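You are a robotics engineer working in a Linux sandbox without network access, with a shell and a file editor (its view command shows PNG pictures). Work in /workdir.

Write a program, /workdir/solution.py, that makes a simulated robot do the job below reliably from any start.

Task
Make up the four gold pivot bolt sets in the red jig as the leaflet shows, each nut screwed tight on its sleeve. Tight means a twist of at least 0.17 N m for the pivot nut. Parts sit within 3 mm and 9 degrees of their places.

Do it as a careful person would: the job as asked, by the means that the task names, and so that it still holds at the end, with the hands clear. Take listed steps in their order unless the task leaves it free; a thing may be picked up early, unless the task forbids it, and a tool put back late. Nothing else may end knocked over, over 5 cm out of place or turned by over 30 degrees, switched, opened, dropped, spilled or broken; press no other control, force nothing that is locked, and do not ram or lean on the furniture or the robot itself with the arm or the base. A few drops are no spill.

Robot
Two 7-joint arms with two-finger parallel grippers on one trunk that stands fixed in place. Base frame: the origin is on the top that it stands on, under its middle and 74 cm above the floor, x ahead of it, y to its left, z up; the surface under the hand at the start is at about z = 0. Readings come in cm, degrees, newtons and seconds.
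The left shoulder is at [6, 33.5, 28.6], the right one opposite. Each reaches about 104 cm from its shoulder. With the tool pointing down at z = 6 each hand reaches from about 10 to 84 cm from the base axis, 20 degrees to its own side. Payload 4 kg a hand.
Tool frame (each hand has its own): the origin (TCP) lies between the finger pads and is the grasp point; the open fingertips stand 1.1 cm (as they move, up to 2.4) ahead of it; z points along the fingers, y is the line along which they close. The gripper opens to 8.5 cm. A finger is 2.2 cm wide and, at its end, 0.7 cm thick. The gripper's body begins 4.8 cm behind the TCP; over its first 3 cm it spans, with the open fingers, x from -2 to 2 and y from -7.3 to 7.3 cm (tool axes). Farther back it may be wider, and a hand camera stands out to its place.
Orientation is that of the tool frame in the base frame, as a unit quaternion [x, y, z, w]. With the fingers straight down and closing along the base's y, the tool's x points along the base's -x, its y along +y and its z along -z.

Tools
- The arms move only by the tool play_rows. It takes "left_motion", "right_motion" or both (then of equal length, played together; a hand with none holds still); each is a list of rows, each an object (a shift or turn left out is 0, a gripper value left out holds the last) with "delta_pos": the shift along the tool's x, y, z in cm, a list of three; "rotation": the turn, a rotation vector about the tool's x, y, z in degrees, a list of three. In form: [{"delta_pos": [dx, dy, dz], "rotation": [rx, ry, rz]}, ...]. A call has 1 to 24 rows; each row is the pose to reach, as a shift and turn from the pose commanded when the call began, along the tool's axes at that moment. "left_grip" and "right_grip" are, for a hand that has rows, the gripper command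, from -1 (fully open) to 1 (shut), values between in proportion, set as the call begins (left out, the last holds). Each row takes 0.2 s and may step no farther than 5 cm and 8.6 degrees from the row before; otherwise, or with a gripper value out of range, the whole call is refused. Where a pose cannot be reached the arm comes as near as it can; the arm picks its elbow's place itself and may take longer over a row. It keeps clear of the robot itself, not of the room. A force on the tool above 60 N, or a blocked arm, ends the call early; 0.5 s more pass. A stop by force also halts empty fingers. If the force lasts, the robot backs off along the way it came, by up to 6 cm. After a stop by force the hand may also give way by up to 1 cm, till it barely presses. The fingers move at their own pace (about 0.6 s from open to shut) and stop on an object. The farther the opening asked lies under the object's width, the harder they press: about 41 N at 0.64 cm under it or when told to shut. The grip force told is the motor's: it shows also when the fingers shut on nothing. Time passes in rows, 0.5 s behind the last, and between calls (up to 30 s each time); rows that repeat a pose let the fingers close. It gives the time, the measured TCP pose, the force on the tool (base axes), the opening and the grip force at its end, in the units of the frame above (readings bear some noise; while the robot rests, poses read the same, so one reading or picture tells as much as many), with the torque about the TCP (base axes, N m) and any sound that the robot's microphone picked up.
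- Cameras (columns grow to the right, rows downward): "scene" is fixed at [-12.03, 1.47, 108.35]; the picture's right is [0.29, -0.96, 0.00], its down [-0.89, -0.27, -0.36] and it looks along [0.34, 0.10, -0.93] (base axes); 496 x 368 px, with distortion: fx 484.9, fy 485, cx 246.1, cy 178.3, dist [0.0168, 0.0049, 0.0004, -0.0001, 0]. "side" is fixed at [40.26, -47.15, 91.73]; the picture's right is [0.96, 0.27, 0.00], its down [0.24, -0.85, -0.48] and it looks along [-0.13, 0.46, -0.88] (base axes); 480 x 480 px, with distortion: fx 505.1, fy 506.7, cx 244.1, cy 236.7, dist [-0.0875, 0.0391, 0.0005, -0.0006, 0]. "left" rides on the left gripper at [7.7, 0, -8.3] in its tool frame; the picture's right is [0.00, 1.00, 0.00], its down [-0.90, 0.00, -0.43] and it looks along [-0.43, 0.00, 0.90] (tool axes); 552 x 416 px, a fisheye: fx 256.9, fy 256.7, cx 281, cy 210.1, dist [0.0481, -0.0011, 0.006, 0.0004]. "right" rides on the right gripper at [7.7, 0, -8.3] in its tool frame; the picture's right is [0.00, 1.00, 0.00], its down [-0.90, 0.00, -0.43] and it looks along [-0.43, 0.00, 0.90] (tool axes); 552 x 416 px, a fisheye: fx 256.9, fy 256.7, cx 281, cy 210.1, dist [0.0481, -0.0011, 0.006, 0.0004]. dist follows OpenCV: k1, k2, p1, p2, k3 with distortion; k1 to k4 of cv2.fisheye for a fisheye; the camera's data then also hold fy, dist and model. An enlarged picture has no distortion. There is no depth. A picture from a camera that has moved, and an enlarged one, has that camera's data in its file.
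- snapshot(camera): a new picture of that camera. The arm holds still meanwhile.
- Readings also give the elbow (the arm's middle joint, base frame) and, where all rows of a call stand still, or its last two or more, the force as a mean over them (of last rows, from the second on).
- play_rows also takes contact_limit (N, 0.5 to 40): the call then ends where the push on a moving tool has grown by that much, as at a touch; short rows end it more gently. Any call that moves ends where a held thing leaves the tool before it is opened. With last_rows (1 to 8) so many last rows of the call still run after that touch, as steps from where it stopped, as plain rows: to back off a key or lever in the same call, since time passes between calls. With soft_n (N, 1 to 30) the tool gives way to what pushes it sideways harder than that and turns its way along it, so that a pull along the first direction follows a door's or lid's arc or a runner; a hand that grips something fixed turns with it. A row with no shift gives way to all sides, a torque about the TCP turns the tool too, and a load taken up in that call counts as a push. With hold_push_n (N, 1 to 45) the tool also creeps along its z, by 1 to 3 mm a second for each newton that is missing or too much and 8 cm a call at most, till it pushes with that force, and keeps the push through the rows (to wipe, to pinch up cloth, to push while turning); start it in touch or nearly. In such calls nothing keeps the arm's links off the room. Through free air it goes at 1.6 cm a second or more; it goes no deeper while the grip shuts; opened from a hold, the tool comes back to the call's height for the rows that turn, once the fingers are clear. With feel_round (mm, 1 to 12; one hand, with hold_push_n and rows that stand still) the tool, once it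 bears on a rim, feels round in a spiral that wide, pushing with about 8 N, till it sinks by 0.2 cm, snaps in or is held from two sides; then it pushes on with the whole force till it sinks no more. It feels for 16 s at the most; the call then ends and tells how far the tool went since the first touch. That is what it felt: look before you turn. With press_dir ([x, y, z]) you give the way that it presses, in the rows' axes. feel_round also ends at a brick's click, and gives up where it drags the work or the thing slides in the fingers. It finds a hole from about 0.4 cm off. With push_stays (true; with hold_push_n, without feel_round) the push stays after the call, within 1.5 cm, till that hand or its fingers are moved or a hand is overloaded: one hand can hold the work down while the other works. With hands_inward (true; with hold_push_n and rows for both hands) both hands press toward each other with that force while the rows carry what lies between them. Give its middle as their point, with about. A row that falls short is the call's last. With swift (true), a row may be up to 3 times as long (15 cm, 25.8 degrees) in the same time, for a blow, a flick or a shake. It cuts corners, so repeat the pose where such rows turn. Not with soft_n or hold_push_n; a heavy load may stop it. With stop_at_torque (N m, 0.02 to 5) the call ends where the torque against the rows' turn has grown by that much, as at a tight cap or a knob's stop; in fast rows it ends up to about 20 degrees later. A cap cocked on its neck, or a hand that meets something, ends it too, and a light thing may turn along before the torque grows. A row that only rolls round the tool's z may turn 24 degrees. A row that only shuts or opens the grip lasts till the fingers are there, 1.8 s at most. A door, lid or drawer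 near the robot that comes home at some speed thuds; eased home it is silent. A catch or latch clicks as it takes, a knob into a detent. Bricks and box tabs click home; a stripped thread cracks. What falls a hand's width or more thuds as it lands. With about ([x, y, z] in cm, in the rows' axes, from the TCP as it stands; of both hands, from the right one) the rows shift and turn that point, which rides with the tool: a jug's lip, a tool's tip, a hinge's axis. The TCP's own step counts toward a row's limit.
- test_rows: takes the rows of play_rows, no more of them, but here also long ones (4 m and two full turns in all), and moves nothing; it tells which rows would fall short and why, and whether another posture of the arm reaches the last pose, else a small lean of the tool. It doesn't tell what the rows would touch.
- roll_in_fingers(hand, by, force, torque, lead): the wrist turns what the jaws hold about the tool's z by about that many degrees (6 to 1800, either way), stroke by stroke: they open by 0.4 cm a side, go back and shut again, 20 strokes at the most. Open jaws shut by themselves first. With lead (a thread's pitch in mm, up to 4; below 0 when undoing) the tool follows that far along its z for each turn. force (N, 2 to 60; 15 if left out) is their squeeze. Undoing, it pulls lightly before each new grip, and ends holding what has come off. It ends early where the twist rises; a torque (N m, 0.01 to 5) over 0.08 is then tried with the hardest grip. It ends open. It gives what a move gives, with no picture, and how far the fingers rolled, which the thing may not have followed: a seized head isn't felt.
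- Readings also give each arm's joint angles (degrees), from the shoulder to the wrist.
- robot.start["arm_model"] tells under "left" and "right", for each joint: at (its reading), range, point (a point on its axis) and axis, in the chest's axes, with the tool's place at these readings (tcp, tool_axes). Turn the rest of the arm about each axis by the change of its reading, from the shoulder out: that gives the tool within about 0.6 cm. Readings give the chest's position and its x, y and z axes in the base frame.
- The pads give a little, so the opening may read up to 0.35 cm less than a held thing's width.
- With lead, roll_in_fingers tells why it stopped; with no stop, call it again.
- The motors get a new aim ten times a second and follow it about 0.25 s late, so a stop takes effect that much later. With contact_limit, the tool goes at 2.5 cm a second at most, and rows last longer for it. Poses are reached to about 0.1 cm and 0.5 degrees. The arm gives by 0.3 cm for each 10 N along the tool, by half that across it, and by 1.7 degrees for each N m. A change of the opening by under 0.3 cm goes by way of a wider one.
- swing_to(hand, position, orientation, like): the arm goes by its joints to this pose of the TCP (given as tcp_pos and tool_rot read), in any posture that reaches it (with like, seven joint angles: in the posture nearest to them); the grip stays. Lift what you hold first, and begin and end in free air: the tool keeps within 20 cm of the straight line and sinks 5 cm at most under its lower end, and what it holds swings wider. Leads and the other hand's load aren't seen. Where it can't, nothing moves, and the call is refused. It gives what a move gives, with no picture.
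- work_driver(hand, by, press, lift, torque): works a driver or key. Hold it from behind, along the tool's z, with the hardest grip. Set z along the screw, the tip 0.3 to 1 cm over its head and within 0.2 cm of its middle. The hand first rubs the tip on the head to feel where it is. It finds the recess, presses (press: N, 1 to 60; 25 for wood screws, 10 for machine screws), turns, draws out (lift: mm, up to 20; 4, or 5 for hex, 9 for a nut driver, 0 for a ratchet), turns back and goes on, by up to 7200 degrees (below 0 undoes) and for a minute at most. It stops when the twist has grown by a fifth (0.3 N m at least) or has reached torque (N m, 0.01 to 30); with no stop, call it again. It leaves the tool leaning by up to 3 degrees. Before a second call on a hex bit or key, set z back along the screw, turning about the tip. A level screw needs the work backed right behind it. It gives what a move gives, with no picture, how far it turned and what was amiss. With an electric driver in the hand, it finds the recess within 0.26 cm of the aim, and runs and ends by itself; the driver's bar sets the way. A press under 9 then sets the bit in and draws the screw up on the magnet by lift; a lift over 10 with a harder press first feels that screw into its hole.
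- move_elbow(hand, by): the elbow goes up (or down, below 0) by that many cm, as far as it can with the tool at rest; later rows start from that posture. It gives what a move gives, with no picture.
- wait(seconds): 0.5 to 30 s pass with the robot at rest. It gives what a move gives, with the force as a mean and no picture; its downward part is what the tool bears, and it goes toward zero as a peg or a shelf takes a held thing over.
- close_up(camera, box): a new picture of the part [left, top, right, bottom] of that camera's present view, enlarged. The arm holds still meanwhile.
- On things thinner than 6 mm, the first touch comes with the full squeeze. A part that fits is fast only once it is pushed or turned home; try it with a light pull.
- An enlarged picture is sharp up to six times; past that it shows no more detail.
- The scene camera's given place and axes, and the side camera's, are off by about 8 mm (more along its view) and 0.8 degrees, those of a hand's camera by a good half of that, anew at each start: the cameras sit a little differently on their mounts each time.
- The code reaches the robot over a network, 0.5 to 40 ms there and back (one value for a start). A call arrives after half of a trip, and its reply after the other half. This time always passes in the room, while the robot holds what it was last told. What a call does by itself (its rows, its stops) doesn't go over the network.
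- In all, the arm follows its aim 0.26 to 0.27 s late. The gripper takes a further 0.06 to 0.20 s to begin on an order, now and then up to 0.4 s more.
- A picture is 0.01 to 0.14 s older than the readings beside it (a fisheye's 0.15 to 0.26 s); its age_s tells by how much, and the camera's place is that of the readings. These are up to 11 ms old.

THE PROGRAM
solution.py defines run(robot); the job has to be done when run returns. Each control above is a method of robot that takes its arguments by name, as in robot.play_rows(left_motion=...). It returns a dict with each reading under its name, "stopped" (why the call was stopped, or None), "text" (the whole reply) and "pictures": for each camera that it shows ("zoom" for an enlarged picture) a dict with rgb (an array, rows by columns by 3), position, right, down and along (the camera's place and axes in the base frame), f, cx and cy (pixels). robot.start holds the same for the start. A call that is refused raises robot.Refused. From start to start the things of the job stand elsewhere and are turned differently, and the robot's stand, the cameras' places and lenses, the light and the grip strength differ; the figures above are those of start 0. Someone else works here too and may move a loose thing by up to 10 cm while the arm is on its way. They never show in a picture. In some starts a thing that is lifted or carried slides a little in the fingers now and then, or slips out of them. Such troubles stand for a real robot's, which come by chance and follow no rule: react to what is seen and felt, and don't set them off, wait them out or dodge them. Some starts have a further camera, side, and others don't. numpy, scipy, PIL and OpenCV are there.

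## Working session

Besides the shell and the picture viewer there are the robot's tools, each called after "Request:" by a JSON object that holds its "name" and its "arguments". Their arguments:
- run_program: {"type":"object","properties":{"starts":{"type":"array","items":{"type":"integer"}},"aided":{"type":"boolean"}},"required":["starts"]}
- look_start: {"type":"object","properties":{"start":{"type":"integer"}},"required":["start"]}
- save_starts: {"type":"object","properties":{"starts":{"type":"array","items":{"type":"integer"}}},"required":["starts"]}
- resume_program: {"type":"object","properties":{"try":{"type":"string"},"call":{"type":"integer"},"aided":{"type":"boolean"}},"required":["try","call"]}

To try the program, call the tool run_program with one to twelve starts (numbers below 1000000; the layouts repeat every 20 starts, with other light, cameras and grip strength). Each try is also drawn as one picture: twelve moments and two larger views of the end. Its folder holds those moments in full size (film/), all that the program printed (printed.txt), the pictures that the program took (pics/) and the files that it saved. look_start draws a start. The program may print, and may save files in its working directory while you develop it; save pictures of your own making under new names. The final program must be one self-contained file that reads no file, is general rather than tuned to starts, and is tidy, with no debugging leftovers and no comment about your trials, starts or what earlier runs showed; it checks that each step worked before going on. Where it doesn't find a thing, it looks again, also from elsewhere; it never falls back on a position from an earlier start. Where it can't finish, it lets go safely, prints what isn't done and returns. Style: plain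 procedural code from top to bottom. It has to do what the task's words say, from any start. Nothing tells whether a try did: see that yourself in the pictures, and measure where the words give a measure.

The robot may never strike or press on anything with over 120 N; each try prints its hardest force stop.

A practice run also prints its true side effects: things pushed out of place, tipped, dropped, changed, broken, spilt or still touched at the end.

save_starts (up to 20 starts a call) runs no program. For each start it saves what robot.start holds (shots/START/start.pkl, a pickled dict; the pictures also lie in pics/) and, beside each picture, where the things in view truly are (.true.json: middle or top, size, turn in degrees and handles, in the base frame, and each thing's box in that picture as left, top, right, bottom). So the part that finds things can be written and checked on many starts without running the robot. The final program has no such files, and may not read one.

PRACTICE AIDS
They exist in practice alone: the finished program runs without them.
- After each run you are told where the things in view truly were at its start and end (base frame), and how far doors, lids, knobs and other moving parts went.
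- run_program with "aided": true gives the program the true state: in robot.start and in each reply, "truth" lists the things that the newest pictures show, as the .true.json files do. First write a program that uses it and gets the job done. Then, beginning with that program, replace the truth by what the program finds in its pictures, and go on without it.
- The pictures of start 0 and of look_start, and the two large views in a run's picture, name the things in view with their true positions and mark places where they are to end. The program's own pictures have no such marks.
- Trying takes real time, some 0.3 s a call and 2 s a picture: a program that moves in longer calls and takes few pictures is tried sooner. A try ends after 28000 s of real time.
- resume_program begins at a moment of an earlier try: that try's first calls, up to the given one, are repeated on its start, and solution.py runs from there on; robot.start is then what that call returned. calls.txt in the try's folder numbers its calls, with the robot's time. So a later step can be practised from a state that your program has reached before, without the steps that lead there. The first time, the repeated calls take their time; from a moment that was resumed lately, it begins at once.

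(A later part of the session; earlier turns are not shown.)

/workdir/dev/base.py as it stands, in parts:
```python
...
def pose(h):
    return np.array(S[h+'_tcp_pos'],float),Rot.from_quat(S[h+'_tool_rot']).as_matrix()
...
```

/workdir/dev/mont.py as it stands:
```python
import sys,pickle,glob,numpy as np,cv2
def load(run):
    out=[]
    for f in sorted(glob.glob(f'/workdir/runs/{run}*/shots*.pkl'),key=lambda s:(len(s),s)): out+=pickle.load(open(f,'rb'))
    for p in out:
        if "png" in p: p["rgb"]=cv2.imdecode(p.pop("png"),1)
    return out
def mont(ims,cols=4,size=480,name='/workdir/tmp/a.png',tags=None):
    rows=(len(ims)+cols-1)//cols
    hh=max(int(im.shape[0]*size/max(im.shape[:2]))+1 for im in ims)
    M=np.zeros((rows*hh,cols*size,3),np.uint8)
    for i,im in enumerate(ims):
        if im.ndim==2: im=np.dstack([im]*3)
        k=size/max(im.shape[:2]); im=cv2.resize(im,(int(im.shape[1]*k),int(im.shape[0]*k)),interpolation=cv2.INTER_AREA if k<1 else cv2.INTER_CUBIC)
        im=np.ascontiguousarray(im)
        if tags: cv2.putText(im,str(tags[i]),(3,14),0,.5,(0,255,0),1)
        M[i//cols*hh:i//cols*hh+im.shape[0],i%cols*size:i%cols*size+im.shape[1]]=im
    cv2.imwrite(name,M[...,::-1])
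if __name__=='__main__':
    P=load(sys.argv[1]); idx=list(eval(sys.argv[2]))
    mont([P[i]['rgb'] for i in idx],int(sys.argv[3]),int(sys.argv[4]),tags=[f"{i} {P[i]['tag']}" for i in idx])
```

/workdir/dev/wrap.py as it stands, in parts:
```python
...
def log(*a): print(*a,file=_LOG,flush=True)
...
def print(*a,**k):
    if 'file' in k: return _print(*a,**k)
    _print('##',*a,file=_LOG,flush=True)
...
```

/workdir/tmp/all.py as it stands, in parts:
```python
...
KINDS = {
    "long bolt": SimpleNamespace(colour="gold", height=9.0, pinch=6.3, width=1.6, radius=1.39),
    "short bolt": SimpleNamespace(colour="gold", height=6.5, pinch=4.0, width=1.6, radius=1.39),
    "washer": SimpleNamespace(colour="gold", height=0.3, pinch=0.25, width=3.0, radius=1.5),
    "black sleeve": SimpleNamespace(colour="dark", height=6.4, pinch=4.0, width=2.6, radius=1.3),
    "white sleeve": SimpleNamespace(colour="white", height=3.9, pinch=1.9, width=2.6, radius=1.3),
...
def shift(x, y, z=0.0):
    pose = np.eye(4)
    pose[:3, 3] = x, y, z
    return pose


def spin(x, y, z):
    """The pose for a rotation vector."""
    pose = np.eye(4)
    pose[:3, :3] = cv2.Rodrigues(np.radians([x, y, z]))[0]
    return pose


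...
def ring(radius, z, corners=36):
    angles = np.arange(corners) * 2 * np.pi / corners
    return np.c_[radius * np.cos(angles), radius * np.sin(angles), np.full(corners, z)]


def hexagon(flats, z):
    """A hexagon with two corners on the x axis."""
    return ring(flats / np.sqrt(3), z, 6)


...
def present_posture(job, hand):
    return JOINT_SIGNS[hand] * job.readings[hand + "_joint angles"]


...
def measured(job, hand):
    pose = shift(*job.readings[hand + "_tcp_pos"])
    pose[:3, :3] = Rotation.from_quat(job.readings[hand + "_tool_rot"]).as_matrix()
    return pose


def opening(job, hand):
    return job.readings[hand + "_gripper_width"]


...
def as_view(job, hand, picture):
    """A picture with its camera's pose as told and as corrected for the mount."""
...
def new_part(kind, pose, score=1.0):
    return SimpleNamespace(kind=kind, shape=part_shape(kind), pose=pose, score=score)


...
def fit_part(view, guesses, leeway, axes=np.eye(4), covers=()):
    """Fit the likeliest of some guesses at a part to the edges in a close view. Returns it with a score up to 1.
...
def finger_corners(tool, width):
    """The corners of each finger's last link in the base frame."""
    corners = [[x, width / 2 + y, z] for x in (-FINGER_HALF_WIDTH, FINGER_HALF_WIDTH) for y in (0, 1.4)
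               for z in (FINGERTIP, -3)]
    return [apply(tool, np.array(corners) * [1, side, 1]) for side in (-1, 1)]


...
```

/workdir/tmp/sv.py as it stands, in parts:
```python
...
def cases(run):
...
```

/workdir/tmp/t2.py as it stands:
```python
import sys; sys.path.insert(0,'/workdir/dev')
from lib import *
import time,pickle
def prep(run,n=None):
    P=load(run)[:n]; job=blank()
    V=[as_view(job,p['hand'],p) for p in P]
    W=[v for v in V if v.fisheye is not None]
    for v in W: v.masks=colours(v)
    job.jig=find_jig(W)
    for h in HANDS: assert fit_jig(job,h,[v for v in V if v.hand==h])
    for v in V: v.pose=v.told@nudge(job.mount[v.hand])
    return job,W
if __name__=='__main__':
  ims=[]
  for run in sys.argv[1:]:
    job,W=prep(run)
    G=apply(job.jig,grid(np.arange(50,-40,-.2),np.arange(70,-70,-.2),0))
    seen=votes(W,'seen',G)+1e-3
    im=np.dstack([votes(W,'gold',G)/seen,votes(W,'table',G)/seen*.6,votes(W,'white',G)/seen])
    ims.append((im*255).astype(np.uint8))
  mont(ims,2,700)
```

```bash
cd /workdir; f(){ dev/lg $1 $2 $3 190 | grep -v -E "survey/look|look_from|travel/set_grip|travel/swing" | sed 's/ q \[[^]]*\]//; s/ Tz [^ ]*//'; }; f 010_start23 325 432
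```

```text
SURVEY missing ['nut'] ['washer [ 40.2 -29.5   2.8] 0.93','washer [ 40.7 -24.1   2.8] 0.92','washer [ 41.8 -13.4   2.8] 0.92','washer [ 41.3 -18.7   2.8] 0.91','nut [ 11.  -15.4   0.6] 0.88'
273 go_above/can_reach test {'every row is in reach': ''}
  option left short bolt [  27.2   30.5    2.8 -160.3   15. ] 52.8
274 pick/locate pic 66
  fit short bolt [-0.05 -0.   -0.   -0.    0.   -0.18  0.  ] share 0.82 score 0.94
    truth err [0.04 0.1  0.01] yaw -20.3 
277 go_above/can_reach test {'every row is in reach': ''}
  option left short bolt [  27.2   30.5    2.8 -160.4   15. ] 52.3
278 close_on/set_grip L  n1 grip=0.27 [27.2,30.5,14.03] yl -160.5 15.2 F [0.1,0.5,0.5] w 3.12
279 pick/close_on L  n6 [27.11,30.49,5.09] yl -160.5 15.3 F [-0.6,0.0,-0.9] w 3.12
280 pick/close_on L  n6 contact=6 [27.11,30.46,2.79] yl -160.5 15.2 F [-0.2,0.6,-0.8] w 3.12
281 close_on/set_grip L  n1 grip=1.0 [27.11,30.46,2.81] yl -160.5 15.2 F [-0.6,-0.2,0.9] w 1.55
282 fetch/pick L  n3 [27.13,30.44,4.75] yl -160.5 14.4 F [0.0,-0.8,-1.5] w 1.55
283 set_down/rise L  n7 [27.24,30.41,14.82] yl -160.4 14.7 F [0.0,0.6,-0.8] w 1.55
284 set_down/check_hold pic 67
  fit short bolt [-0.06 -0.05  0.   -0.    0.    0.    0.6 ] share 0.78 score 0.93
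    truth err [0.01 0.01 0.05] yaw -19.5 
287 set_down/can_reach test {'every row is in reach': ''}
  placing [ 20.2  -0.5   3.1 120.   19.3] 1.9
288 fetch/set_down L  n6 [20.22,-0.53,6.04] yl 120.3 19.3 F [0.1,0.1,-1.7] w 1.55
289 fetch/set_down L  n20 contact=4 [20.25,-0.54,2.92] yl 119.8 19.3 F [0.5,-0.4,0.7] w 1.55 stopped in row 18 (left hand): the force on the tool changed by
290 let_go/set_grip L  n1 grip=0.28 [20.25,-0.54,2.91] yl 119.8 19.3 F [0.4,-0.3,0.1] w 3.06
291 let_go/rise L  n7 [20.24,-0.51,14.03] yl 119.9 19.1 F [-0.5,0.0,0.1] w 3.06
297 go_above/can_reach test {'every row is in reach': ''}
  option right short bolt [ 19.6   0.8   2.8 299.9  32. ] 26.0
298 pick/locate pic 68
  fit short bolt [-0.08  0.1   0.   -0.   -0.   -0.05 -0.  ] share 0.74 score 0.91
    truth err [0.02 0.09 0.2 ] yaw -27.1 
301 go_above/can_reach test {'every row is in reach': ''}
  option right short bolt [ 19.5   0.9   2.8 299.8  32. ] 25.2
302 close_on/set_grip R  n1 grip=0.27 [19.43,0.9,13.95] yl -60.2 32.1 F [0.1,0.0,-0.6] w 3.1
303 pick/close_on R  n6 [19.45,0.82,5.14] yl -60.1 31.9 F [-0.1,-0.7,0.7] w 3.1
304 pick/close_on R  n6 contact=6 [19.47,0.9,2.73] yl -60.1 31.7 F [-0.8,0.9,-0.3] w 3.1
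305 close_on/set_grip R  n1 grip=1.0 [19.46,0.91,2.73] yl -60.1 31.7 F [-1.0,-0.5,0.3] w 1.59
306 fetch/pick R  n3 [19.5,0.87,4.78] yl -60.1 32.0 F [-0.3,0.4,-1.3] w 1.59
307 set_down/rise R  n6 [19.48,0.9,14.47] yl -60.1 32.3 F [-0.4,-0.9,-1.5] w 1.59
308 set_down/check_hold pic 69
  fit short bolt [ 0.28 -0.05  0.   -0.    0.01 -0.    0.86] share 0.52 score 0.84
    truth err [-0.2   0.26  0.1 ] yaw -26.2 
  fit short bolt [-0.44 -0.02 -0.27  0.   -1.46  0.   -0.24] share 0.92 score 0.95
    truth err [ 0.05 -0.13 -0.08] yaw -23.6 
313 set_down/can_reach test {'every row is in reach': ''}
  placing [ 29.7  23.1   4.4 329.9 -59.8] 9.7
314 fetch/set_down R  n6 [29.67,23.04,7.38] yl -30.2 -59.9 F [0.5,0.6,-1.2] w 1.59
315 fetch/set_down R  n21 contact=4 [29.7,23.08,4.25] yl -30.0 -59.9 F [0.4,0.2,0.4] w 1.59 stopped in row 19 (right hand): the force on the tool changed by
316 let_go/set_grip R  n1 grip=0.27 [29.7,23.08,4.24] yl -30.0 -59.9 F [0.5,0.2,-0.1] w 3.07
317 let_go/rise R  n6 [29.58,23.06,13.56] yl -30.2 -59.7 F [-1.3,0.3,0.5] w 3.07
321 go_above/can_reach test {'every row is in reach': ''}
  option right short bolt [28.1 24.   5.7  0.1  0. ] 2.2
322 pick/locate pic 70
  fit short bolt [ 0.21 -0.13 -0.   -0.   -0.    0.   -0.04] share 0.72 score 0.94
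    truth err [-0.04 -0.01 -0.05] yaw 0.1 
325 go_above/can_reach test {'every row is in reach': ''}
  option right short bolt [ 28.3  23.9   5.7 -14.9   0. ] 2.2
326 close_on/set_grip R  n1 grip=0.27 [28.27,23.88,13.97] yl -14.7 -0.1 F [-0.4,-0.5,0.8] w 3.11
327 pick/close_on R  n3 [28.28,23.92,10.4] yl -15.2 -0.1 F [-0.8,0.4,0.4] w 3.11
328 pick/close_on R  n11 contact=6 [28.28,23.87,5.68] yl -15.2 -0.1 F [-0.3,0.4,0.0] w 3.11
329 close_on/set_grip R  n1 grip=1.0 [28.28,23.87,5.69] yl -15.2 -0.1 F [-0.3,0.4,-0.8] w 1.58
330 fetch/pick R  n3 [28.23,23.87,7.72] yl -14.9 0.2 F [0.0,0.0,-0.4] w 1.58
331 travel/rise R  n6 [28.26,23.9,17.3] yl -14.9 0.2 F [0.1,-0.4,-0.5] w 1.58
334 bring_in/can_reach test {'every row is in reach': ''}
  fitting [ 34.    4.2   6.5 284.8   0. ] 1.2
335 bring_in/check_hold pic 71
  fit short bolt [-0.09  0.02  0.03  0.   -0.01 -0.   -1.14] share 0.88 score 0.98
    truth err [-0.01 -0.04 -0.02] yaw -1.0 
336 bring_in/lower R  n2 [33.95,4.3,17.26] yl -74.2 0.0 F [-0.2,0.3,-1.3] w 1.58
337 bring_in/lower R  n7 [33.97,4.34,9.41] yl -74.2 0.0 F [-0.4,-0.5,-0.1] w 1.58
338 bring_in/lower R  n11 contact=4 [33.98,4.33,6.51] yl -74.2 -0.1 F [0.5,-0.8,1.2] w 1.58 stopped in row 11 (right hand): the force on the tool changed by 
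  short by 0.0
339 let_go/set_grip R  n1 grip=0.28 [33.98,4.33,6.51] yl -74.2 -0.1 F [0.2,0.4,-0.1] w 3.1
340 let_go/rise R  n5 [33.95,4.29,13.93] yl -74.2 -0.1 F [0.6,-0.4,0.2] w 3.1
341 try_adding/look_into_set pic 72
  fit short bolt [-0.07  0.05 -0.    0.    0.    0.    0.31] share 0.73 score 0.96
    truth err [-0.05  0.02 -0.05] yaw -0.7 
===== long bolt 3
## Set 4: no hand can get at the part.
===== long bolt 3
342 let_go/set_grip R  n1 grip=0.27 [33.94,4.29,13.9] yl -74.2 -0.1 F [0.3,-0.3,-0.5] w 3.1
```

```bash
cd /workdir; f(){ dev/lg $1 $2 $3 170 | grep -v -E "survey/look|look_from|travel/set_grip|travel/swing" | sed 's/ q \[[^]]*\]//; s/ Tz [^ ]*//'; }; f 010_start24 365 418;  f 010_start24 765 812; echo; f 010_start26 522 548
```

```text
  fit short bolt [-0.    0.02 -0.   -0.    0.    0.    0.52] share 0.74 score 0.95
    truth err [-0.04  0.02 -0.05] yaw 0.5 
===== long bolt 3
298 go_above/can_reach test {'every row is in reach': ''}
  option right long bolt [44.8 -1.4  2.7  8.3  0. ] 51.5
299 pick/locate pic 69
  fit long bolt [ 0.04 -0.09 -0.    0.    0.   -0.34 -0.  ] share 0.81 score 0.95
    truth err [-0.06 -0.01  0.03] yaw 4.9 
302 go_above/can_reach test {'every row is in reach': ''}
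  option right long bolt [44.8 -1.5  2.7  8.   0. ] 51.2
303 close_on/set_grip R  n1 grip=0.27 [44.84,-1.52,13.94] yl 7.9 -0.2 F [0.3,0.6,-0.1] w 3.12
304 pick/close_on R  n6 [44.8,-1.45,5.05] yl 7.9 0.1 F [0.2,1.4,-0.6] w 3.12
305 pick/close_on R  n6 contact=6 [44.8,-1.5,2.79] yl 7.9 0.2 F [-0.8,-0.8,0.5] w 3.12
306 close_on/set_grip R  n1 grip=1.0 [44.8,-1.5,2.8] yl 7.9 0.2 F [-0.2,0.0,0.1] w 1.54
307 fetch/pick R  n3 [44.83,-1.65,4.66] yl 7.9 0.2 F [-0.8,-0.5,-0.9] w 1.54
308 set_down/rise R  n7 [44.99,-1.56,15.01] yl 7.9 0.2 F [0.6,0.1,-1.9] w 1.54
309 set_down/check_hold pic 70
  fit long bolt [-0.07 -0.04  0.08  0.   -0.03  0.   -0.61] share 0.85 score 0.97
    truth err [ 0.01 -0.08 -0.03] yaw 4.0 
312 set_down/can_reach test {'every row is in reach': ''}
  placing [ 16.    6.2   3.2 270.    3.1] 1.4
313 fetch/set_down R  n6 [16.04,6.28,6.08] yl -90.2 3.0 F [0.0,-0.8,-2.6] w 1.54
314 fetch/set_down R  n20 contact=4 [16.03,6.19,2.93] yl -90.3 2.9 F [0.3,0.2,0.1] w 1.54 stopped in row 19 (right hand): the force on th
315 let_go/set_grip R  n1 grip=0.28 [16.03,6.19,2.93] yl -90.3 2.9 F [0.2,0.4,-0.6] w 3.07
316 let_go/rise R  n7 [16.17,6.1,13.91] yl -90.2 3.0 F [0.1,0.7,0.3] w 3.07
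323 go_above/can_reach test {'every row is in reach': ''}
  option left long bolt [16.   5.1  2.8 89.7 32. ] 26.6
324 pick/locate pic 71
  fit long bolt [-0.03 -0.41 -0.    0.    0.   -0.34  0.  ] share 0.53 score 0.85
    truth err [-0.03 -0.42  0.2 ] yaw -0.3 
327 go_above/can_reach test {'every row is in reach': ''}
  option left long bolt [16.   4.7  2.8 89.4 32. ] 26.0
328 close_on/set_grip L  n1 grip=0.27 [15.95,4.67,14.0] yl 89.2 32.1 F [0.3,0.8,0.4] w 3.12
329 pick/close_on L  n6 [15.88,4.65,4.97] yl 89.3 32.3 F [-0.2,0.5,-1.0] w 3.12
330 pick/close_on L  n6 contact=6 [15.97,4.7,2.74] yl 89.3 31.8 F [1.1,-0.3,-0.5] w 3.12
331 close_on/set_grip L  n1 grip=1.0 [15.97,4.69,2.75] yl 89.3 31.8 F [0.1,-0.1,-0.2] w 1.55
332 fetch/pick L  n3 [15.96,4.72,4.77] yl 89.7 32.1 F [-1.1,-1.0,-1.5] w 1.55
333 set_down/rise L  n6 [16.04,4.76,14.63] yl 89.8 31.8 F [-0.2,-0.2,-0.2] w 0.01 stopped in row 6 (left hand): the held thing left the t
## Set 4: the left hand was stopped on its way up.
===== long bolt 3
598 go_above/can_reach test {'every row is in reach': ''}
  option right black sleeve [ 27.9  20.    5.7 315.    0. ] 1.1
599 close_on/set_grip R  n1 grip=0.04 [27.88,20.01,13.91] yl -45.2 -0.3 F [0.4,0.1,0.4] w 4.11
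600 pick/close_on R  n3 [27.76,19.92,10.2] yl -45.0 0.2 F [-0.8,0.4,0.6] w 4.11
601 pick/close_on R  n11 contact=6 [27.91,20.04,5.8] yl -45.0 0.1 F [-0.5,1.0,0.0] w 4.11
602 close_on/set_grip R  n1 grip=1.0 [27.91,20.05,5.82] yl -45.0 0.1 F [0.8,-0.2,0.5] w 2.55
603 fetch/pick R  n3 [27.97,19.97,7.67] yl -45.0 0.1 F [-0.2,0.0,-0.4] w 2.55
604 travel/rise R  n6 [28.0,20.04,17.46] yl -45.0 0.1 F [0.2,0.9,0.3] w 2.55
607 bring_in/can_reach test {'every row is in reach': ''}
  fitting [ 33.9 -13.9   7.9 270.    0.1] 1.0
608 bring_in/check_hold pic 135
  fit black sleeve [ 0.15 -0.04  0.01 -0.   -0.01 -0.   -0.  ] share 0.39 score 0.52
    truth err [-0.06  0.23  2.14] yaw  
  fit black sleeve [-0.21 -0.05  0.01 -0.    0.73 -0.   -0.  ] share 0.97 score 0.98
    truth err [-0.08 -0.13 -0.26] yaw  
609 bring_in/lower R  n2 [34.0,-13.58,17.47] yl -89.8 0.8 F [0.1,0.2,-0.1] w 2.55
610 bring_in/lower R  n24 contact=4 [33.98,-13.54,13.61] yl -90.0 0.5 F [-0.4,2.2,0.7] w 2.55 stopped in row 15 (right hand): the force o
  short by 3.3
611 bring_in/lower R  n3 press_d=[0.008486393162871935,-0.0028287977209573113,0.9999599887168182] hold_pu=8 feel_ro=3 [34.08,-13.31,10.48] yl -90.1 0.5 F [0.4,0.5,-1.0] T
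612 bring_in/lower R  n2 contact=4 [34.1,-13.3,10.48] yl -90.1 0.6 F [0.1,0.7,0.6] w 2.55 stopped in row 2 (right hand): the force on the 
  now short by 0.17
613 let_go/set_grip R  n1 grip=0.05 [34.1,-13.31,10.47] yl -90.1 0.6 F [0.3,0.0,0.1] w 4.05
614 let_go/rise R  n3 [34.03,-13.33,13.98] yl -90.0 0.5 F [-0.5,0.5,-0.4] w 4.05
615 try_adding/look_into_set pic 136
  fit black sleeve [-0.2  -0.27  0.    0.   -0.   -0.   -0.  ] share 0.31 score 0.46
    truth err [-0.45 -3.56  0.7 ] yaw  
  fit black sleeve [ 0.03 -0.09 -0.   -0.   -0.    0.    0.  ] share 0.31 score 0.48
    truth err [-0.22 -3.38  1.6 ] yaw  
## Set 1: the black sleeve is not to be seen in its place.
===== black sleeve 0
616 let_go/set_grip R  n1 grip=0.05 [34.02,-13.33,13.95] yl -90.0 0.6 F [-0.1,-0.1,-0.6] w 4.05
621 find_in_set/look_into_set pic 137
  fit black sleeve [-0.13 -0.28 -0.    0.   -0.    0.    0.  ] share 0.36 score 0.48
    truth err [-0.4  -3.64  0.7 ] yaw  
  fit black sleeve [ 0.03  0.07 -0.   -0.   -0.   -0.   -0.  ] share 0.41 score 0.59
    truth err [-0.24 -3.29  1.6 ] yaw  
624 find_in_set/look_into_set pic 138
  fit black sleeve [ 0.23 -0.05 -0.    0.    0.   -0.   -0.  ] share 0.34 score 0.51
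    truth err [-0.04 -3.41  0.7 ] yaw  

390 bring_in/check_hold pic 66
  fit black sleeve [-0.14  0.1   0.14  0.    0.03 -0.   -0.  ] share 0.96 score 0.89
    truth err [-0.08  0.14 -0.13] yaw  
391 bring_in/lower L  n2 [33.97,5.62,17.38] yl 90.2 0.2 F [0.3,1.1,-0.7] w 2.53
392 bring_in/lower L  n24 contact=4 [33.99,5.71,10.26] yl 90.2 0.2 F [-0.2,0.4,-0.2] w 2.53
393 bring_in/lower L  n8 contact=4 [33.93,5.7,7.9] yl 89.7 0.5 F [1.3,1.9,2.8] w 2.53
  short by -0.15
394 let_go/set_grip L  n1 grip=0.05 [33.92,5.7,7.89] yl 89.7 0.5 F [-1.3,0.4,0.5] w 4.06
395 let_go/rise L  n5 [33.89,5.69,13.86] yl 89.7 0.5 F [1.0,-0.6,-0.4] w 4.06
396 try_adding/look_into_set pic 67
  fit black sleeve [-0.08 -0.04 -0.    0.    0.    0.    0.  ] share 0.55 score 0.81
    truth err [-0.08  0.01 -0.  ] yaw  
  fit black sleeve [-0.08 -0.04 -0.    0.    0.    0.    0.  ] share 0.55 score 0.81
    truth err [-0.08  0.01 -0.  ] yaw  
## Set 4: the black sleeve is not to be seen in its place.
===== black sleeve 3
397 let_go/set_grip L  n1 grip=0.04 [33.89,5.68,13.87] yl 89.7 0.5 F [-0.2,-0.4,-0.9] w 4.06
403 find_in_set/look_into_set pic 68
  fit black sleeve [-0.07 -0.11 -0.   -0.    0.    0.    0.  ] share 0.63 score 0.88
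    truth err [-0.02  0.01 -0.  ] yaw  
===== nut 0
```

```bash
cd /workdir; cat > tmp/holds.py <<'EOF'
import sys,glob,re,numpy as np
np.set_printoptions(suppress=True,precision=2)
E={}
for f in sorted(glob.glob(f'/workdir/runs/{sys.argv[1]}_*/log.txt')):
    L=open(f).read().split('\n')
    for i,l in enumerate(L):
        if 'check_hold pic' in l and 'truth err' in L[i+2]:
            e=np.array(re.search(r'\[(.*?)\]',L[i+2])[1].split(),float); sc=np.mean([float(x) for x in re.findall(r'(?:share|score) ([\d.]+)',L[i+1])])
            prev=[m for m in (re.search(r'yl (\S+) (\S+)',x) for x in L[i-5:i]) if m][-1]; yaw,lean=map(float,prev.groups())
            c,s=np.cos(np.radians(yaw)),np.sin(np.radians(yaw)); loc=np.array([c*e[0]+s*e[1],-s*e[0]+c*e[1],e[2]])
            kind=L[i+1].split('[')[0][6:-1]; v=np.array(re.search(r'\[(.*?)\]',L[i+1])[1].split(),float)
            if np.abs(e).max()>.24 or sc<.8: print(f[-16:-8],i,kind,'lean',lean,'err',loc,round(sc,2),'|',L[i+3][-22:] if ' fit ' in L[i+3] else '',L[i+4][14:36] if ' fit ' in L[i+3] else '')
            else: E.setdefault(kind,[]).append(np.r_[loc,v[:3],sc])
for k,v in E.items(): print(k,len(v),np.mean(v,0),np.std(v,0))
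EOF
python3 tmp/holds.py 010; for s in 21 23 24 26 27 28; do grep "^  .*short by" runs/010_start$s/log.txt | awk '{printf "%s%s ", ($1=="now"?"->":""), $NF}'; echo; done; grep -h -A1 "look_into_set pic" runs/010*/log.txt | grep " fit " | sed -E 's/  fit (.*) \[.*share (.*) score (.*)/\1;\2;\3/' | awk -F';' '{a[$1]=a[$1] " " ($2+$3)/2*100} END{for(k in a) print k,a[k]}';  grep -h -A1 "locate pic" runs/010*/log.txt | grep " fit " | sed -E 's/  fit (.*) \[.*share (.*) score (.*)/\1;\2;\3/' | awk -F';' '{a[$1]=a[$1] " " int(($2+$3)/2*100)} END{for(k in a) print k,a[k]}'; grep SURVEY runs/010_start23/log.txt | grep -o "long bolt [^']*" | tr '\n' ';' | cut -c1-600
```

```text
_start21 414 black sleeve lean -0.1 err [ 0.1   0.02 -0.01] 0.75 |  share 0.82 score 0.85 [-0.08  0.28 -0.26] ya
_start23 376 short bolt lean 32.3 err [-0.33 -0.04  0.1 ] 0.68 |  share 0.92 score 0.95 [ 0.05 -0.13 -0.08] ya
_start24 209 long bolt lean -11.6 err [-0.23 -0.03  0.33] 0.81 |  share 0.73 score 0.98 [-0.18  0.03  0.18] ya
_start24 777 black sleeve lean 0.2 err [-0.23 -0.06  2.14] 0.46 |  share 0.97 score 0.98 [-0.08 -0.13 -0.26] ya
_start26 783 nut lean 35.8 err [0.17 0.02 0.04] 0.77 |  share 0.76 score 0.94 [-0.11 -0.12  0.03] ya
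_start26 969 nut lean -24.2 err [-0.23 -0.08  9.05] 0.67 |  share 0.99 score 0.92 [-0.24 -0.19  9.31] ya
long bolt 10 [ 0.01 -0.   -0.   -0.04 -0.    0.01  0.9 ] [0.05 0.05 0.02 0.08 0.04 0.02 0.02]
short bolt 13 [ 0.03 -0.02 -0.   -0.04 -0.03  0.01  0.91] [0.05 0.04 0.03 0.05 0.03 0.01 0.02]
washer 22 [ 0.01 -0.02  0.01 -0.01 -0.02  0.    0.94] [0.05 0.05 0.06 0.04 0.04 0.   0.03]
white sleeve 10 [ 0.11  0.01 -0.08 -0.13  0.01  0.09  0.9 ] [0.07 0.05 0.04 0.04 0.05 0.04 0.03]
black sleeve 9 [ 0.12 -0.   -0.1  -0.15 -0.02  0.14  0.89] [0.04 0.05 0.03 0.06 0.05 0.04 0.03]
nut 22 [ 0.04 -0.02 -0.01 -0.01 -0.01  0.    0.94] [0.06 0.04 0.05 0.08 0.04 0.   0.04]
-0.0 0.58 ->0.08 0.03 -0.01 -0.02 -0.0 0.0 -0.05 -0.09 -0.13 -0.11 -0.14 -0.16 -0.14 
0.01 0.01 0.0 0.02 -0.01 0.03 -0.21 -0.11 -0.14 -0.14 -0.13 -0.14 
0.34 ->0.34 0.01 -0.0 0.03 -0.04 -0.09 3.3 ->0.17 -0.13 5.18 ->4.28 -0.09 -0.11 -0.14 
0.02 0.0 0.02 0.04 -0.01 0.03 0.02 -0.03 -0.13 -0.05 -0.1 -0.15 -0.13 -0.12 -0.14 -0.13 
0.03 0.57 ->0.02 0.62 ->-0.04 0.64 ->-0.05 -0.05 0.1 0.05 0.11 -0.13 -0.12 -0.16 -0.11 -0.16 -0.13 
0.01 0.02 0.03 0.03 -0.03 0.01 0.02 0.03 -0.06 -0.12 -0.12 -0.12 -0.14 -0.18 -0.1 -0.16 
nut  98.5 52 63.5 95 99 54.5 40.5 99.5 96.5 89 60 65 61.5 63.5 91.5 95 93 95 100 92.5 88.5 87 42.5 55 44 55 44 56.5 42.5 52 92.5 90.5 97 92.5 100 90.5 86.5 88 96.5 100
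washer  98.5 98.5 100 100 96.5 96.5 97 100 93.5 95 100 97 93.5 96.5 95 94.5 98.5 95 100 94.5 95 93
short bolt  84.5 83 83 57.5 54.5 84.5 44.5 59.5 83 84.5 92 81.5 80 83 87 81.5
white sleeve  81.5 48.5 45 49 46 47.5 46 48 44.5 74.5 76.5 75.5 45 46.5 44 48.5 45.5 48 44 50 78.5 77.5 77.5 45 50.5 44.5 48.5 46 49 43 48 76 41 45 76.5
black sleeve  73 47 46.5 74.5 75.5 38.5 42 42.5 46 42.5 71.5 76 68 75.5 76.5 73.5 70 77
long bolt  87 79 53 47 91 51.5 54 47 55 46.5 57 45 54.5 47 49 90.5 61 42 60.5 46 60 48 60.5 44 87 87.5 83.5 86.5 86 43.5 52.5 86
nut  80 85 87 96 88 85 84 87 87 96 90 82 82 77 80 81 85 69 48 86 86 84 82 77 83 83 83 84 83
washer  85 87 83 85 84 83 83 81 85 83 83 84 85 84 83 80 79 80 81 82 82 81
short bolt  83 81 81 86 87 82 83 86 82 86 83 91 80 93 83 86
white sleeve  77 27 79 83 81 87 87 84 96 89
black sleeve  82 42 85 84 83 85 88 87 85 86 85 86
long bolt  81 84 79 85 82 83 88 69 78 81 90 80 80 84 87
long bolt [43.   5.1  4.5] 0.83;long bolt [49.1 29.7  4.5] 0.79;long bolt [48.3 11.7  1. ] LYING 0.81;long bolt [49.2 29.7  4.5] 0.76;long bolt [48.3 11.8  1. ] LYING 0.80;long bolt [48.3 11.8  1. ] LYING 0.75;long bolt [48.4 11.8  1. ] LYING 0.81;long bolt [48.3 11.9  1. ] LYING 0.79;long bolt [48.3 11.9  1. ] LYING 0.74;long bolt [48.3 11.8  1. ] LYING 0.82;long bolt [48.4 11.8  1. ] LYING 0.80;long bolt [48.4 11.9  1. ] LYING 0.76;
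```

```bash
cd /workdir; cat > dev/show <<'EOF'
#!/usr/bin/env python3
# show cols size files...
import sys,glob; sys.path.insert(0,'/workdir/dev')
from mont import *
F=[f for g in sys.argv[3:] for f in sorted(glob.glob(g))]
mont([cv2.imread(f)[...,::-1] for f in F],int(sys.argv[1]),int(sys.argv[2]))
EOF
chmod +x dev/show; cd runs; ../dev/show 4 480 010_start26/fit_0761_*  010_start26/fit_0390_* 010_start26/fit_0403_* 010_start24/fit_0608_* 010_start24/fit_0324_* $(ls 010_start28/fit_*| sed -n 27p)
```

```text
(no output)
```

View /workdir/tmp/a.png

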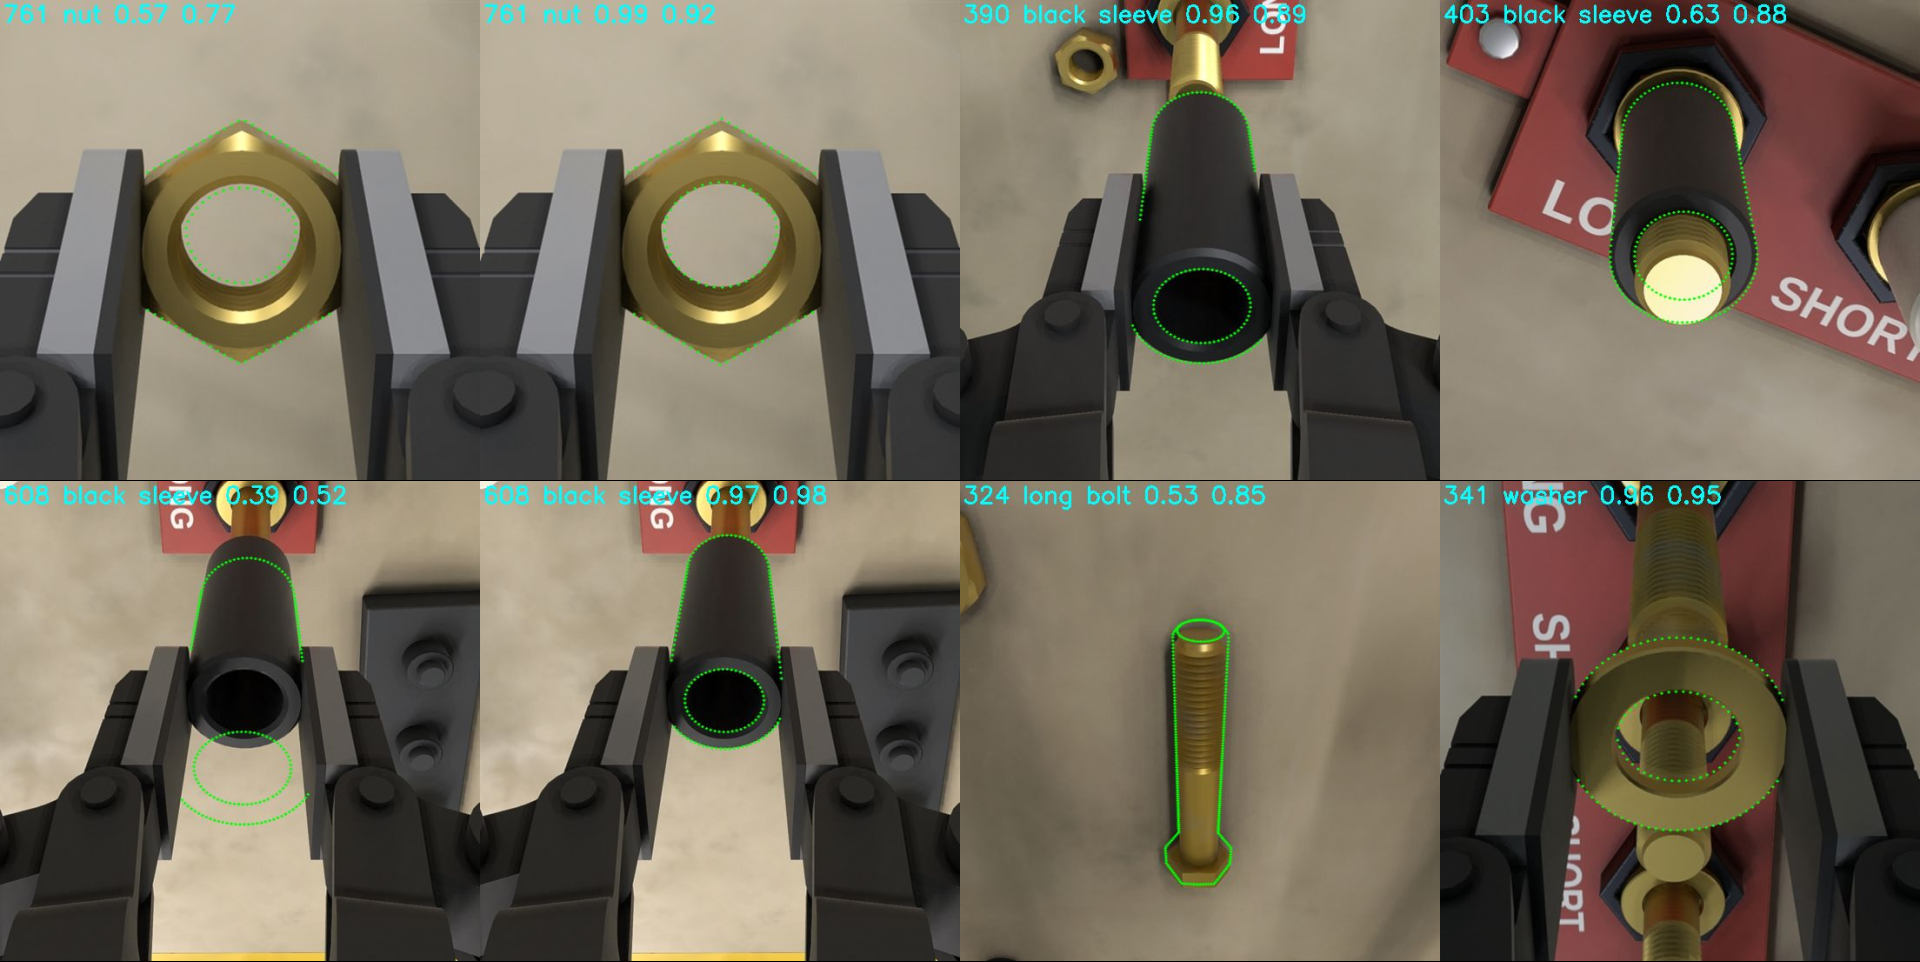

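```bash
cd /workdir/tmp; cat > cl.py <<'EOF'
from sv import *
def closeups(run,tag):
    job,_,_=next(cases(run))
    L=open(f'/workdir/runs/{run}/log.txt').read().split('\n'); kinds={}
    for i,l in enumerate(L):
        if ' pic ' in l and L[i+1].startswith('  fit'): kinds[int(l.split()[0])]=L[i+1].split('[')[0][6:-1]
    for g in sorted(glob.glob(f'/workdir/runs/{run}/shots*.pkl'),key=lambda s:(len(s),s)):
        for p in pickle.load(open(g,'rb')):
            if tag in p['tag']:
                p['kind']=kinds.get(p['call']); p['job']=job; p['run']=run; yield p
def view_of(p): return as_view(p['job'],p['hand'],dict(p,rgb=cv2.imdecode(p['png'],1)))
def tool_of(p): return measured(SimpleNamespace(readings=p['readings']),p['hand'])
RUNS=['010_start%d'%s for s in (21,23,24,26,27,28)]
S.log=lambda *a:0; S._versus_truth=lambda *a:0
EOF
cat > t10.py <<'EOF'
from cl import *
S._drawn=lambda *a:0
P=[p for r in RUNS for p in closeups(r,'bring_in/check_hold')]
def test(kinds,shape,tag):
    out=[]
    for p in P:
        if p['kind'] not in kinds: continue
        tool=tool_of(p); t=min([t for t in p['truth'] if t['name'].replace('pivot ','')==p['kind']],key=lambda t:np.linalg.norm(tool[:3,3]-t['centre']))
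        if np.linalg.norm(tool[:3,3]-t['centre'])>6: continue
        h=KINDS[p['kind']].height; part=new_part(p['kind'],shift(*t['centre'])@shift(0,0,-h/2)@spin(0,0,t['yaw']+30))
        if shape: part.shape=shape(h)
        f=fit_part(view_of(p),[part],(.3,.3,.3,0,0,0,0),tool,finger_corners(tool,p['readings'][p['hand']+'_gripper_width']))
        out.append([*(tool[:3,:3].T@(f.pose[:3,3]-part.pose[:3,3])),f.score])
    print(tag,len(out),np.mean(out,0),np.std(out,0))
SL=('black sleeve','white sleeve')
test(SL,None,'old')
for r,c,ri,zi in((1.3,.1,.87,.1),(1.3,.13,.85,.13),(1.3,.1,.83,.1),(1.29,.1,.85,.1),(1.28,.1,.85,.1),(1.3,.1,0,0)):
    test(SL,lambda h:SimpleNamespace(solids=[np.vstack([ring(r-c,0),ring(r,c),ring(r,h-c),ring(r-c,h)])],bores=[],rims=[ring(ri,h-zi)] if ri else []),(r,c,ri,zi))
for k in('long bolt','short bolt','washer','nut'): test([k],None,k)
EOF
python3 t10.py
```

```text
old 21 [-0.146  0.002  0.135  0.9  ] [0.055 0.05  0.039 0.039]
(1.3, 0.1, 0.87, 0.1) 21 [-0.046  0.002 -0.001  0.921] [0.05  0.051 0.042 0.034]
(1.3, 0.13, 0.85, 0.13) 21 [ 0.006 -0.002 -0.081  0.948] [0.055 0.051 0.051 0.016]
(1.3, 0.1, 0.83, 0.1) 21 [-0.009 -0.003 -0.041  0.959] [0.055 0.051 0.048 0.016]
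(1.29, 0.1, 0.85, 0.1) 21 [-0.004 -0.002 -0.049  0.954] [0.052 0.05  0.044 0.015]
(1.28, 0.1, 0.85, 0.1) 21 [ 0.027 -0.002 -0.085  0.952] [0.053 0.05  0.046 0.017]
(1.3, 0.1, 0, 0) 21 [-0.023 -0.    -0.028  0.965] [0.053 0.051 0.045 0.019]
long bolt 10 [-0.001 -0.004 -0.003  0.869] [0.063 0.045 0.046 0.053]
short bolt 12 [-0.066 -0.019  0.041  0.908] [0.046 0.043 0.038 0.022]
washer 22 [ 0.006 -0.022 -0.035  0.953] [0.033 0.055 0.041 0.019]
nut 19 [-0.021 -0.023 -0.006  0.946] [0.056 0.043 0.037 0.027]
```

```bash
cd /workdir/tmp; python3 - <<'EOF'
s=open('t10.py').read()
s=s[:s.index("SL=")].replace("(.3,.3,.3,0,0,0,0)","(.3,.3,.3,0,5,0,3*('bolt' in p['kind']))").replace(",f.score])",",np.degrees(f.pose[:3,2]@tool[:3,0]-part.pose[:3,2]@tool[:3,0]),f.score])")
s+='''
SL=('black sleeve','white sleeve')
for r,c,ri,zi in((1.3,.1,.84,.08),(1.3,.08,.83,.08)):
    test(SL,lambda h:SimpleNamespace(solids=[np.vstack([ring(r-c,0),ring(r,c),ring(r,h-c),ring(r-c,h)])],bores=[],rims=[ring(ri,h-zi)] if ri else []),(r,c,ri,zi))
for r,c,a,b in((.8,.13,.1,0),(.8,.16,.1,0),(.8,.13,.13,.13),(.8,.16,.13,.13),(.8,.1,.13,.13),(.79,.13,.13,.13)):
    test(('long bolt','short bolt'),lambda h:SimpleNamespace(solids=[np.vstack([hexagon(2.4,a),hexagon(2.4,1-b),ring(1.15,0),ring(1.15,1)]),np.vstack([ring(r,1),ring(r,h-c),ring(r-c,h)])],bores=[],rims=[ring(r-c,h)]),(r,c,a,b))
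for a,r,c in((.12,.7,.13),(.12,.69,.1),(.15,.7,.13),(.12,.69,.15),(.18,.69,.13)):
    test(['nut'],lambda h:SimpleNamespace(solids=[np.vstack([hexagon(2.4,a),hexagon(2.4,h-a),ring(1.15,0),ring(1.15,h)])],bores=[(ring(r,h-c),ring(r,c))],rims=[]),(a,r,c))
for c,r,d in((.02,.85,0),(.04,.85,.04),(.0,.85,.0),(.03,.84,.03)):
    test(['washer'],lambda h:SimpleNamespace(solids=[np.vstack([ring(1.5,c),ring(1.5,h-c)])],bores=[(ring(r,h-d),ring(r,d))],rims=[]),(c,r,d))
'''
open('t11.py','w').write(s)
EOF
python3 t11.py
```

```text
(1.3, 0.1, 0.84, 0.08) 21 [-0.019 -0.003 -0.045  0.364  0.957] [0.054 0.051 0.051 0.24  0.017]
(1.3, 0.08, 0.83, 0.08) 21 [-0.035 -0.003 -0.034  0.527  0.961] [0.054 0.051 0.051 0.26  0.014]
(0.8, 0.13, 0.1, 0) 22 [-0.075 -0.009  0.154 -0.904  0.922] [0.076 0.047 0.066 0.27  0.044]
(0.8, 0.16, 0.1, 0) 22 [-0.015 -0.012 -0.014 -0.015  0.928] [0.05  0.046 0.048 0.297 0.042]
(0.8, 0.13, 0.13, 0.13) 22 [-0.064 -0.009  0.136 -0.852  0.907] [0.07  0.049 0.067 0.339 0.031]
(0.8, 0.16, 0.13, 0.13) 22 [-0.    -0.012 -0.036  0.055  0.928] [0.051 0.045 0.062 0.377 0.033]
(0.8, 0.1, 0.13, 0.13) 22 [-0.065 -0.014  0.133 -0.646  0.885] [0.101 0.045 0.222 1.428 0.027]
(0.79, 0.13, 0.13, 0.13) 22 [-0.038 -0.01   0.068 -0.503  0.914] [0.069 0.047 0.06  0.274 0.039]
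(0.12, 0.7, 0.13) 19 [-0.081 -0.023  0.04   2.853  0.957] [0.063 0.043 0.041 0.945 0.022]
(0.12, 0.69, 0.1) 19 [-0.106 -0.022  0.049  4.618  0.884] [0.061 0.043 0.038 0.914 0.024]
(0.15, 0.7, 0.13) 19 [-0.047 -0.023 -0.005  2.751  0.955] [0.064 0.043 0.04  0.968 0.02 ]
(0.12, 0.69, 0.15) 19 [-0.078 -0.023  0.039  2.673  0.959] [0.064 0.043 0.039 0.96  0.021]
(0.18, 0.69, 0.13) 19 [-0.027 -0.023 -0.038  3.316  0.932] [0.065 0.042 0.043 0.943 0.028]
(0.02, 0.85, 0) 22 [-0.063 -0.021  0.055  1.32   0.951] [0.038 0.054 0.043 0.442 0.016]
(0.04, 0.85, 0.04) 22 [ 0.002 -0.022 -0.038  0.352  0.965] [0.026 0.054 0.04  0.641 0.025]
(0.0, 0.85, 0.0) 22 [-0.099 -0.019  0.107  1.051  0.937] [0.043 0.053 0.04  0.508 0.016]
(0.03, 0.84, 0.03) 22 [-0.028 -0.021  0.004  0.791  0.96 ] [0.029 0.054 0.036 0.729 0.026]
```

```bash
cd /workdir/tmp; python3 - <<'EOF'
s=open('t11.py').read()
s=s[:s.index("SL=")]
s+='''
for a,r,c,e in((.14,.72,.13,1.15),(.14,.7,.2,1.15),(.14,.68,.2,1.15),(.14,.69,.16,1.2),(.11,.69,.16,1.2),(.14,.0,.16,1.2),(.14,.715,.1,1.2)):
    test(['nut'],lambda h:SimpleNamespace(solids=[np.vstack([hexagon(2.4,a),hexagon(2.4,h-a),ring(e,0),ring(e,h)])],bores=[(ring(r,h-c),ring(r,c))] if r else [],rims=[]),(a,r,c,e))
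'''
open('t12.py','w').write(s)
EOF
python3 t12.py; cd ..; ls runs/010_start23/film; dev/show 2 960 runs/010_start23/film.png runs/010_start24/film.png
```

```text
(0.14, 0.72, 0.13, 1.15) 19 [-0.038 -0.023  0.     1.533  0.972] [0.066 0.043 0.04  0.944 0.016]
(0.14, 0.7, 0.2, 1.15) 19 [-0.01  -0.023 -0.015 -0.106  0.973] [0.072 0.042 0.044 0.991 0.017]
(0.14, 0.68, 0.2, 1.15) 19 [-0.033 -0.022 -0.003  1.211  0.969] [0.068 0.043 0.04  0.99  0.018]
(0.14, 0.69, 0.16, 1.2) 19 [-0.206 -0.019  0.216  2.705  0.948] [0.07  0.045 0.045 0.993 0.015]
(0.11, 0.69, 0.16, 1.2) 19 [-0.232 -0.018  0.248  2.774  0.933] [0.068 0.044 0.042 0.983 0.021]
(0.14, 0.0, 0.16, 1.2) 19 [-0.152 -0.019  0.183 -0.306  0.951] [0.064 0.044 0.035 0.919 0.017]
(0.14, 0.715, 0.1, 1.2) 19 [-0.221 -0.019  0.225  3.454  0.932] [0.07  0.045 0.045 0.963 0.019]
00_0s.png
01_64s.png
02_119s.png
03_207s.png
04_334s.png
05_463s.png
06_702s.png
07_924s.png
08_1140s.png
09_1404s.png
10_1640s.png
11_1929s.png
```

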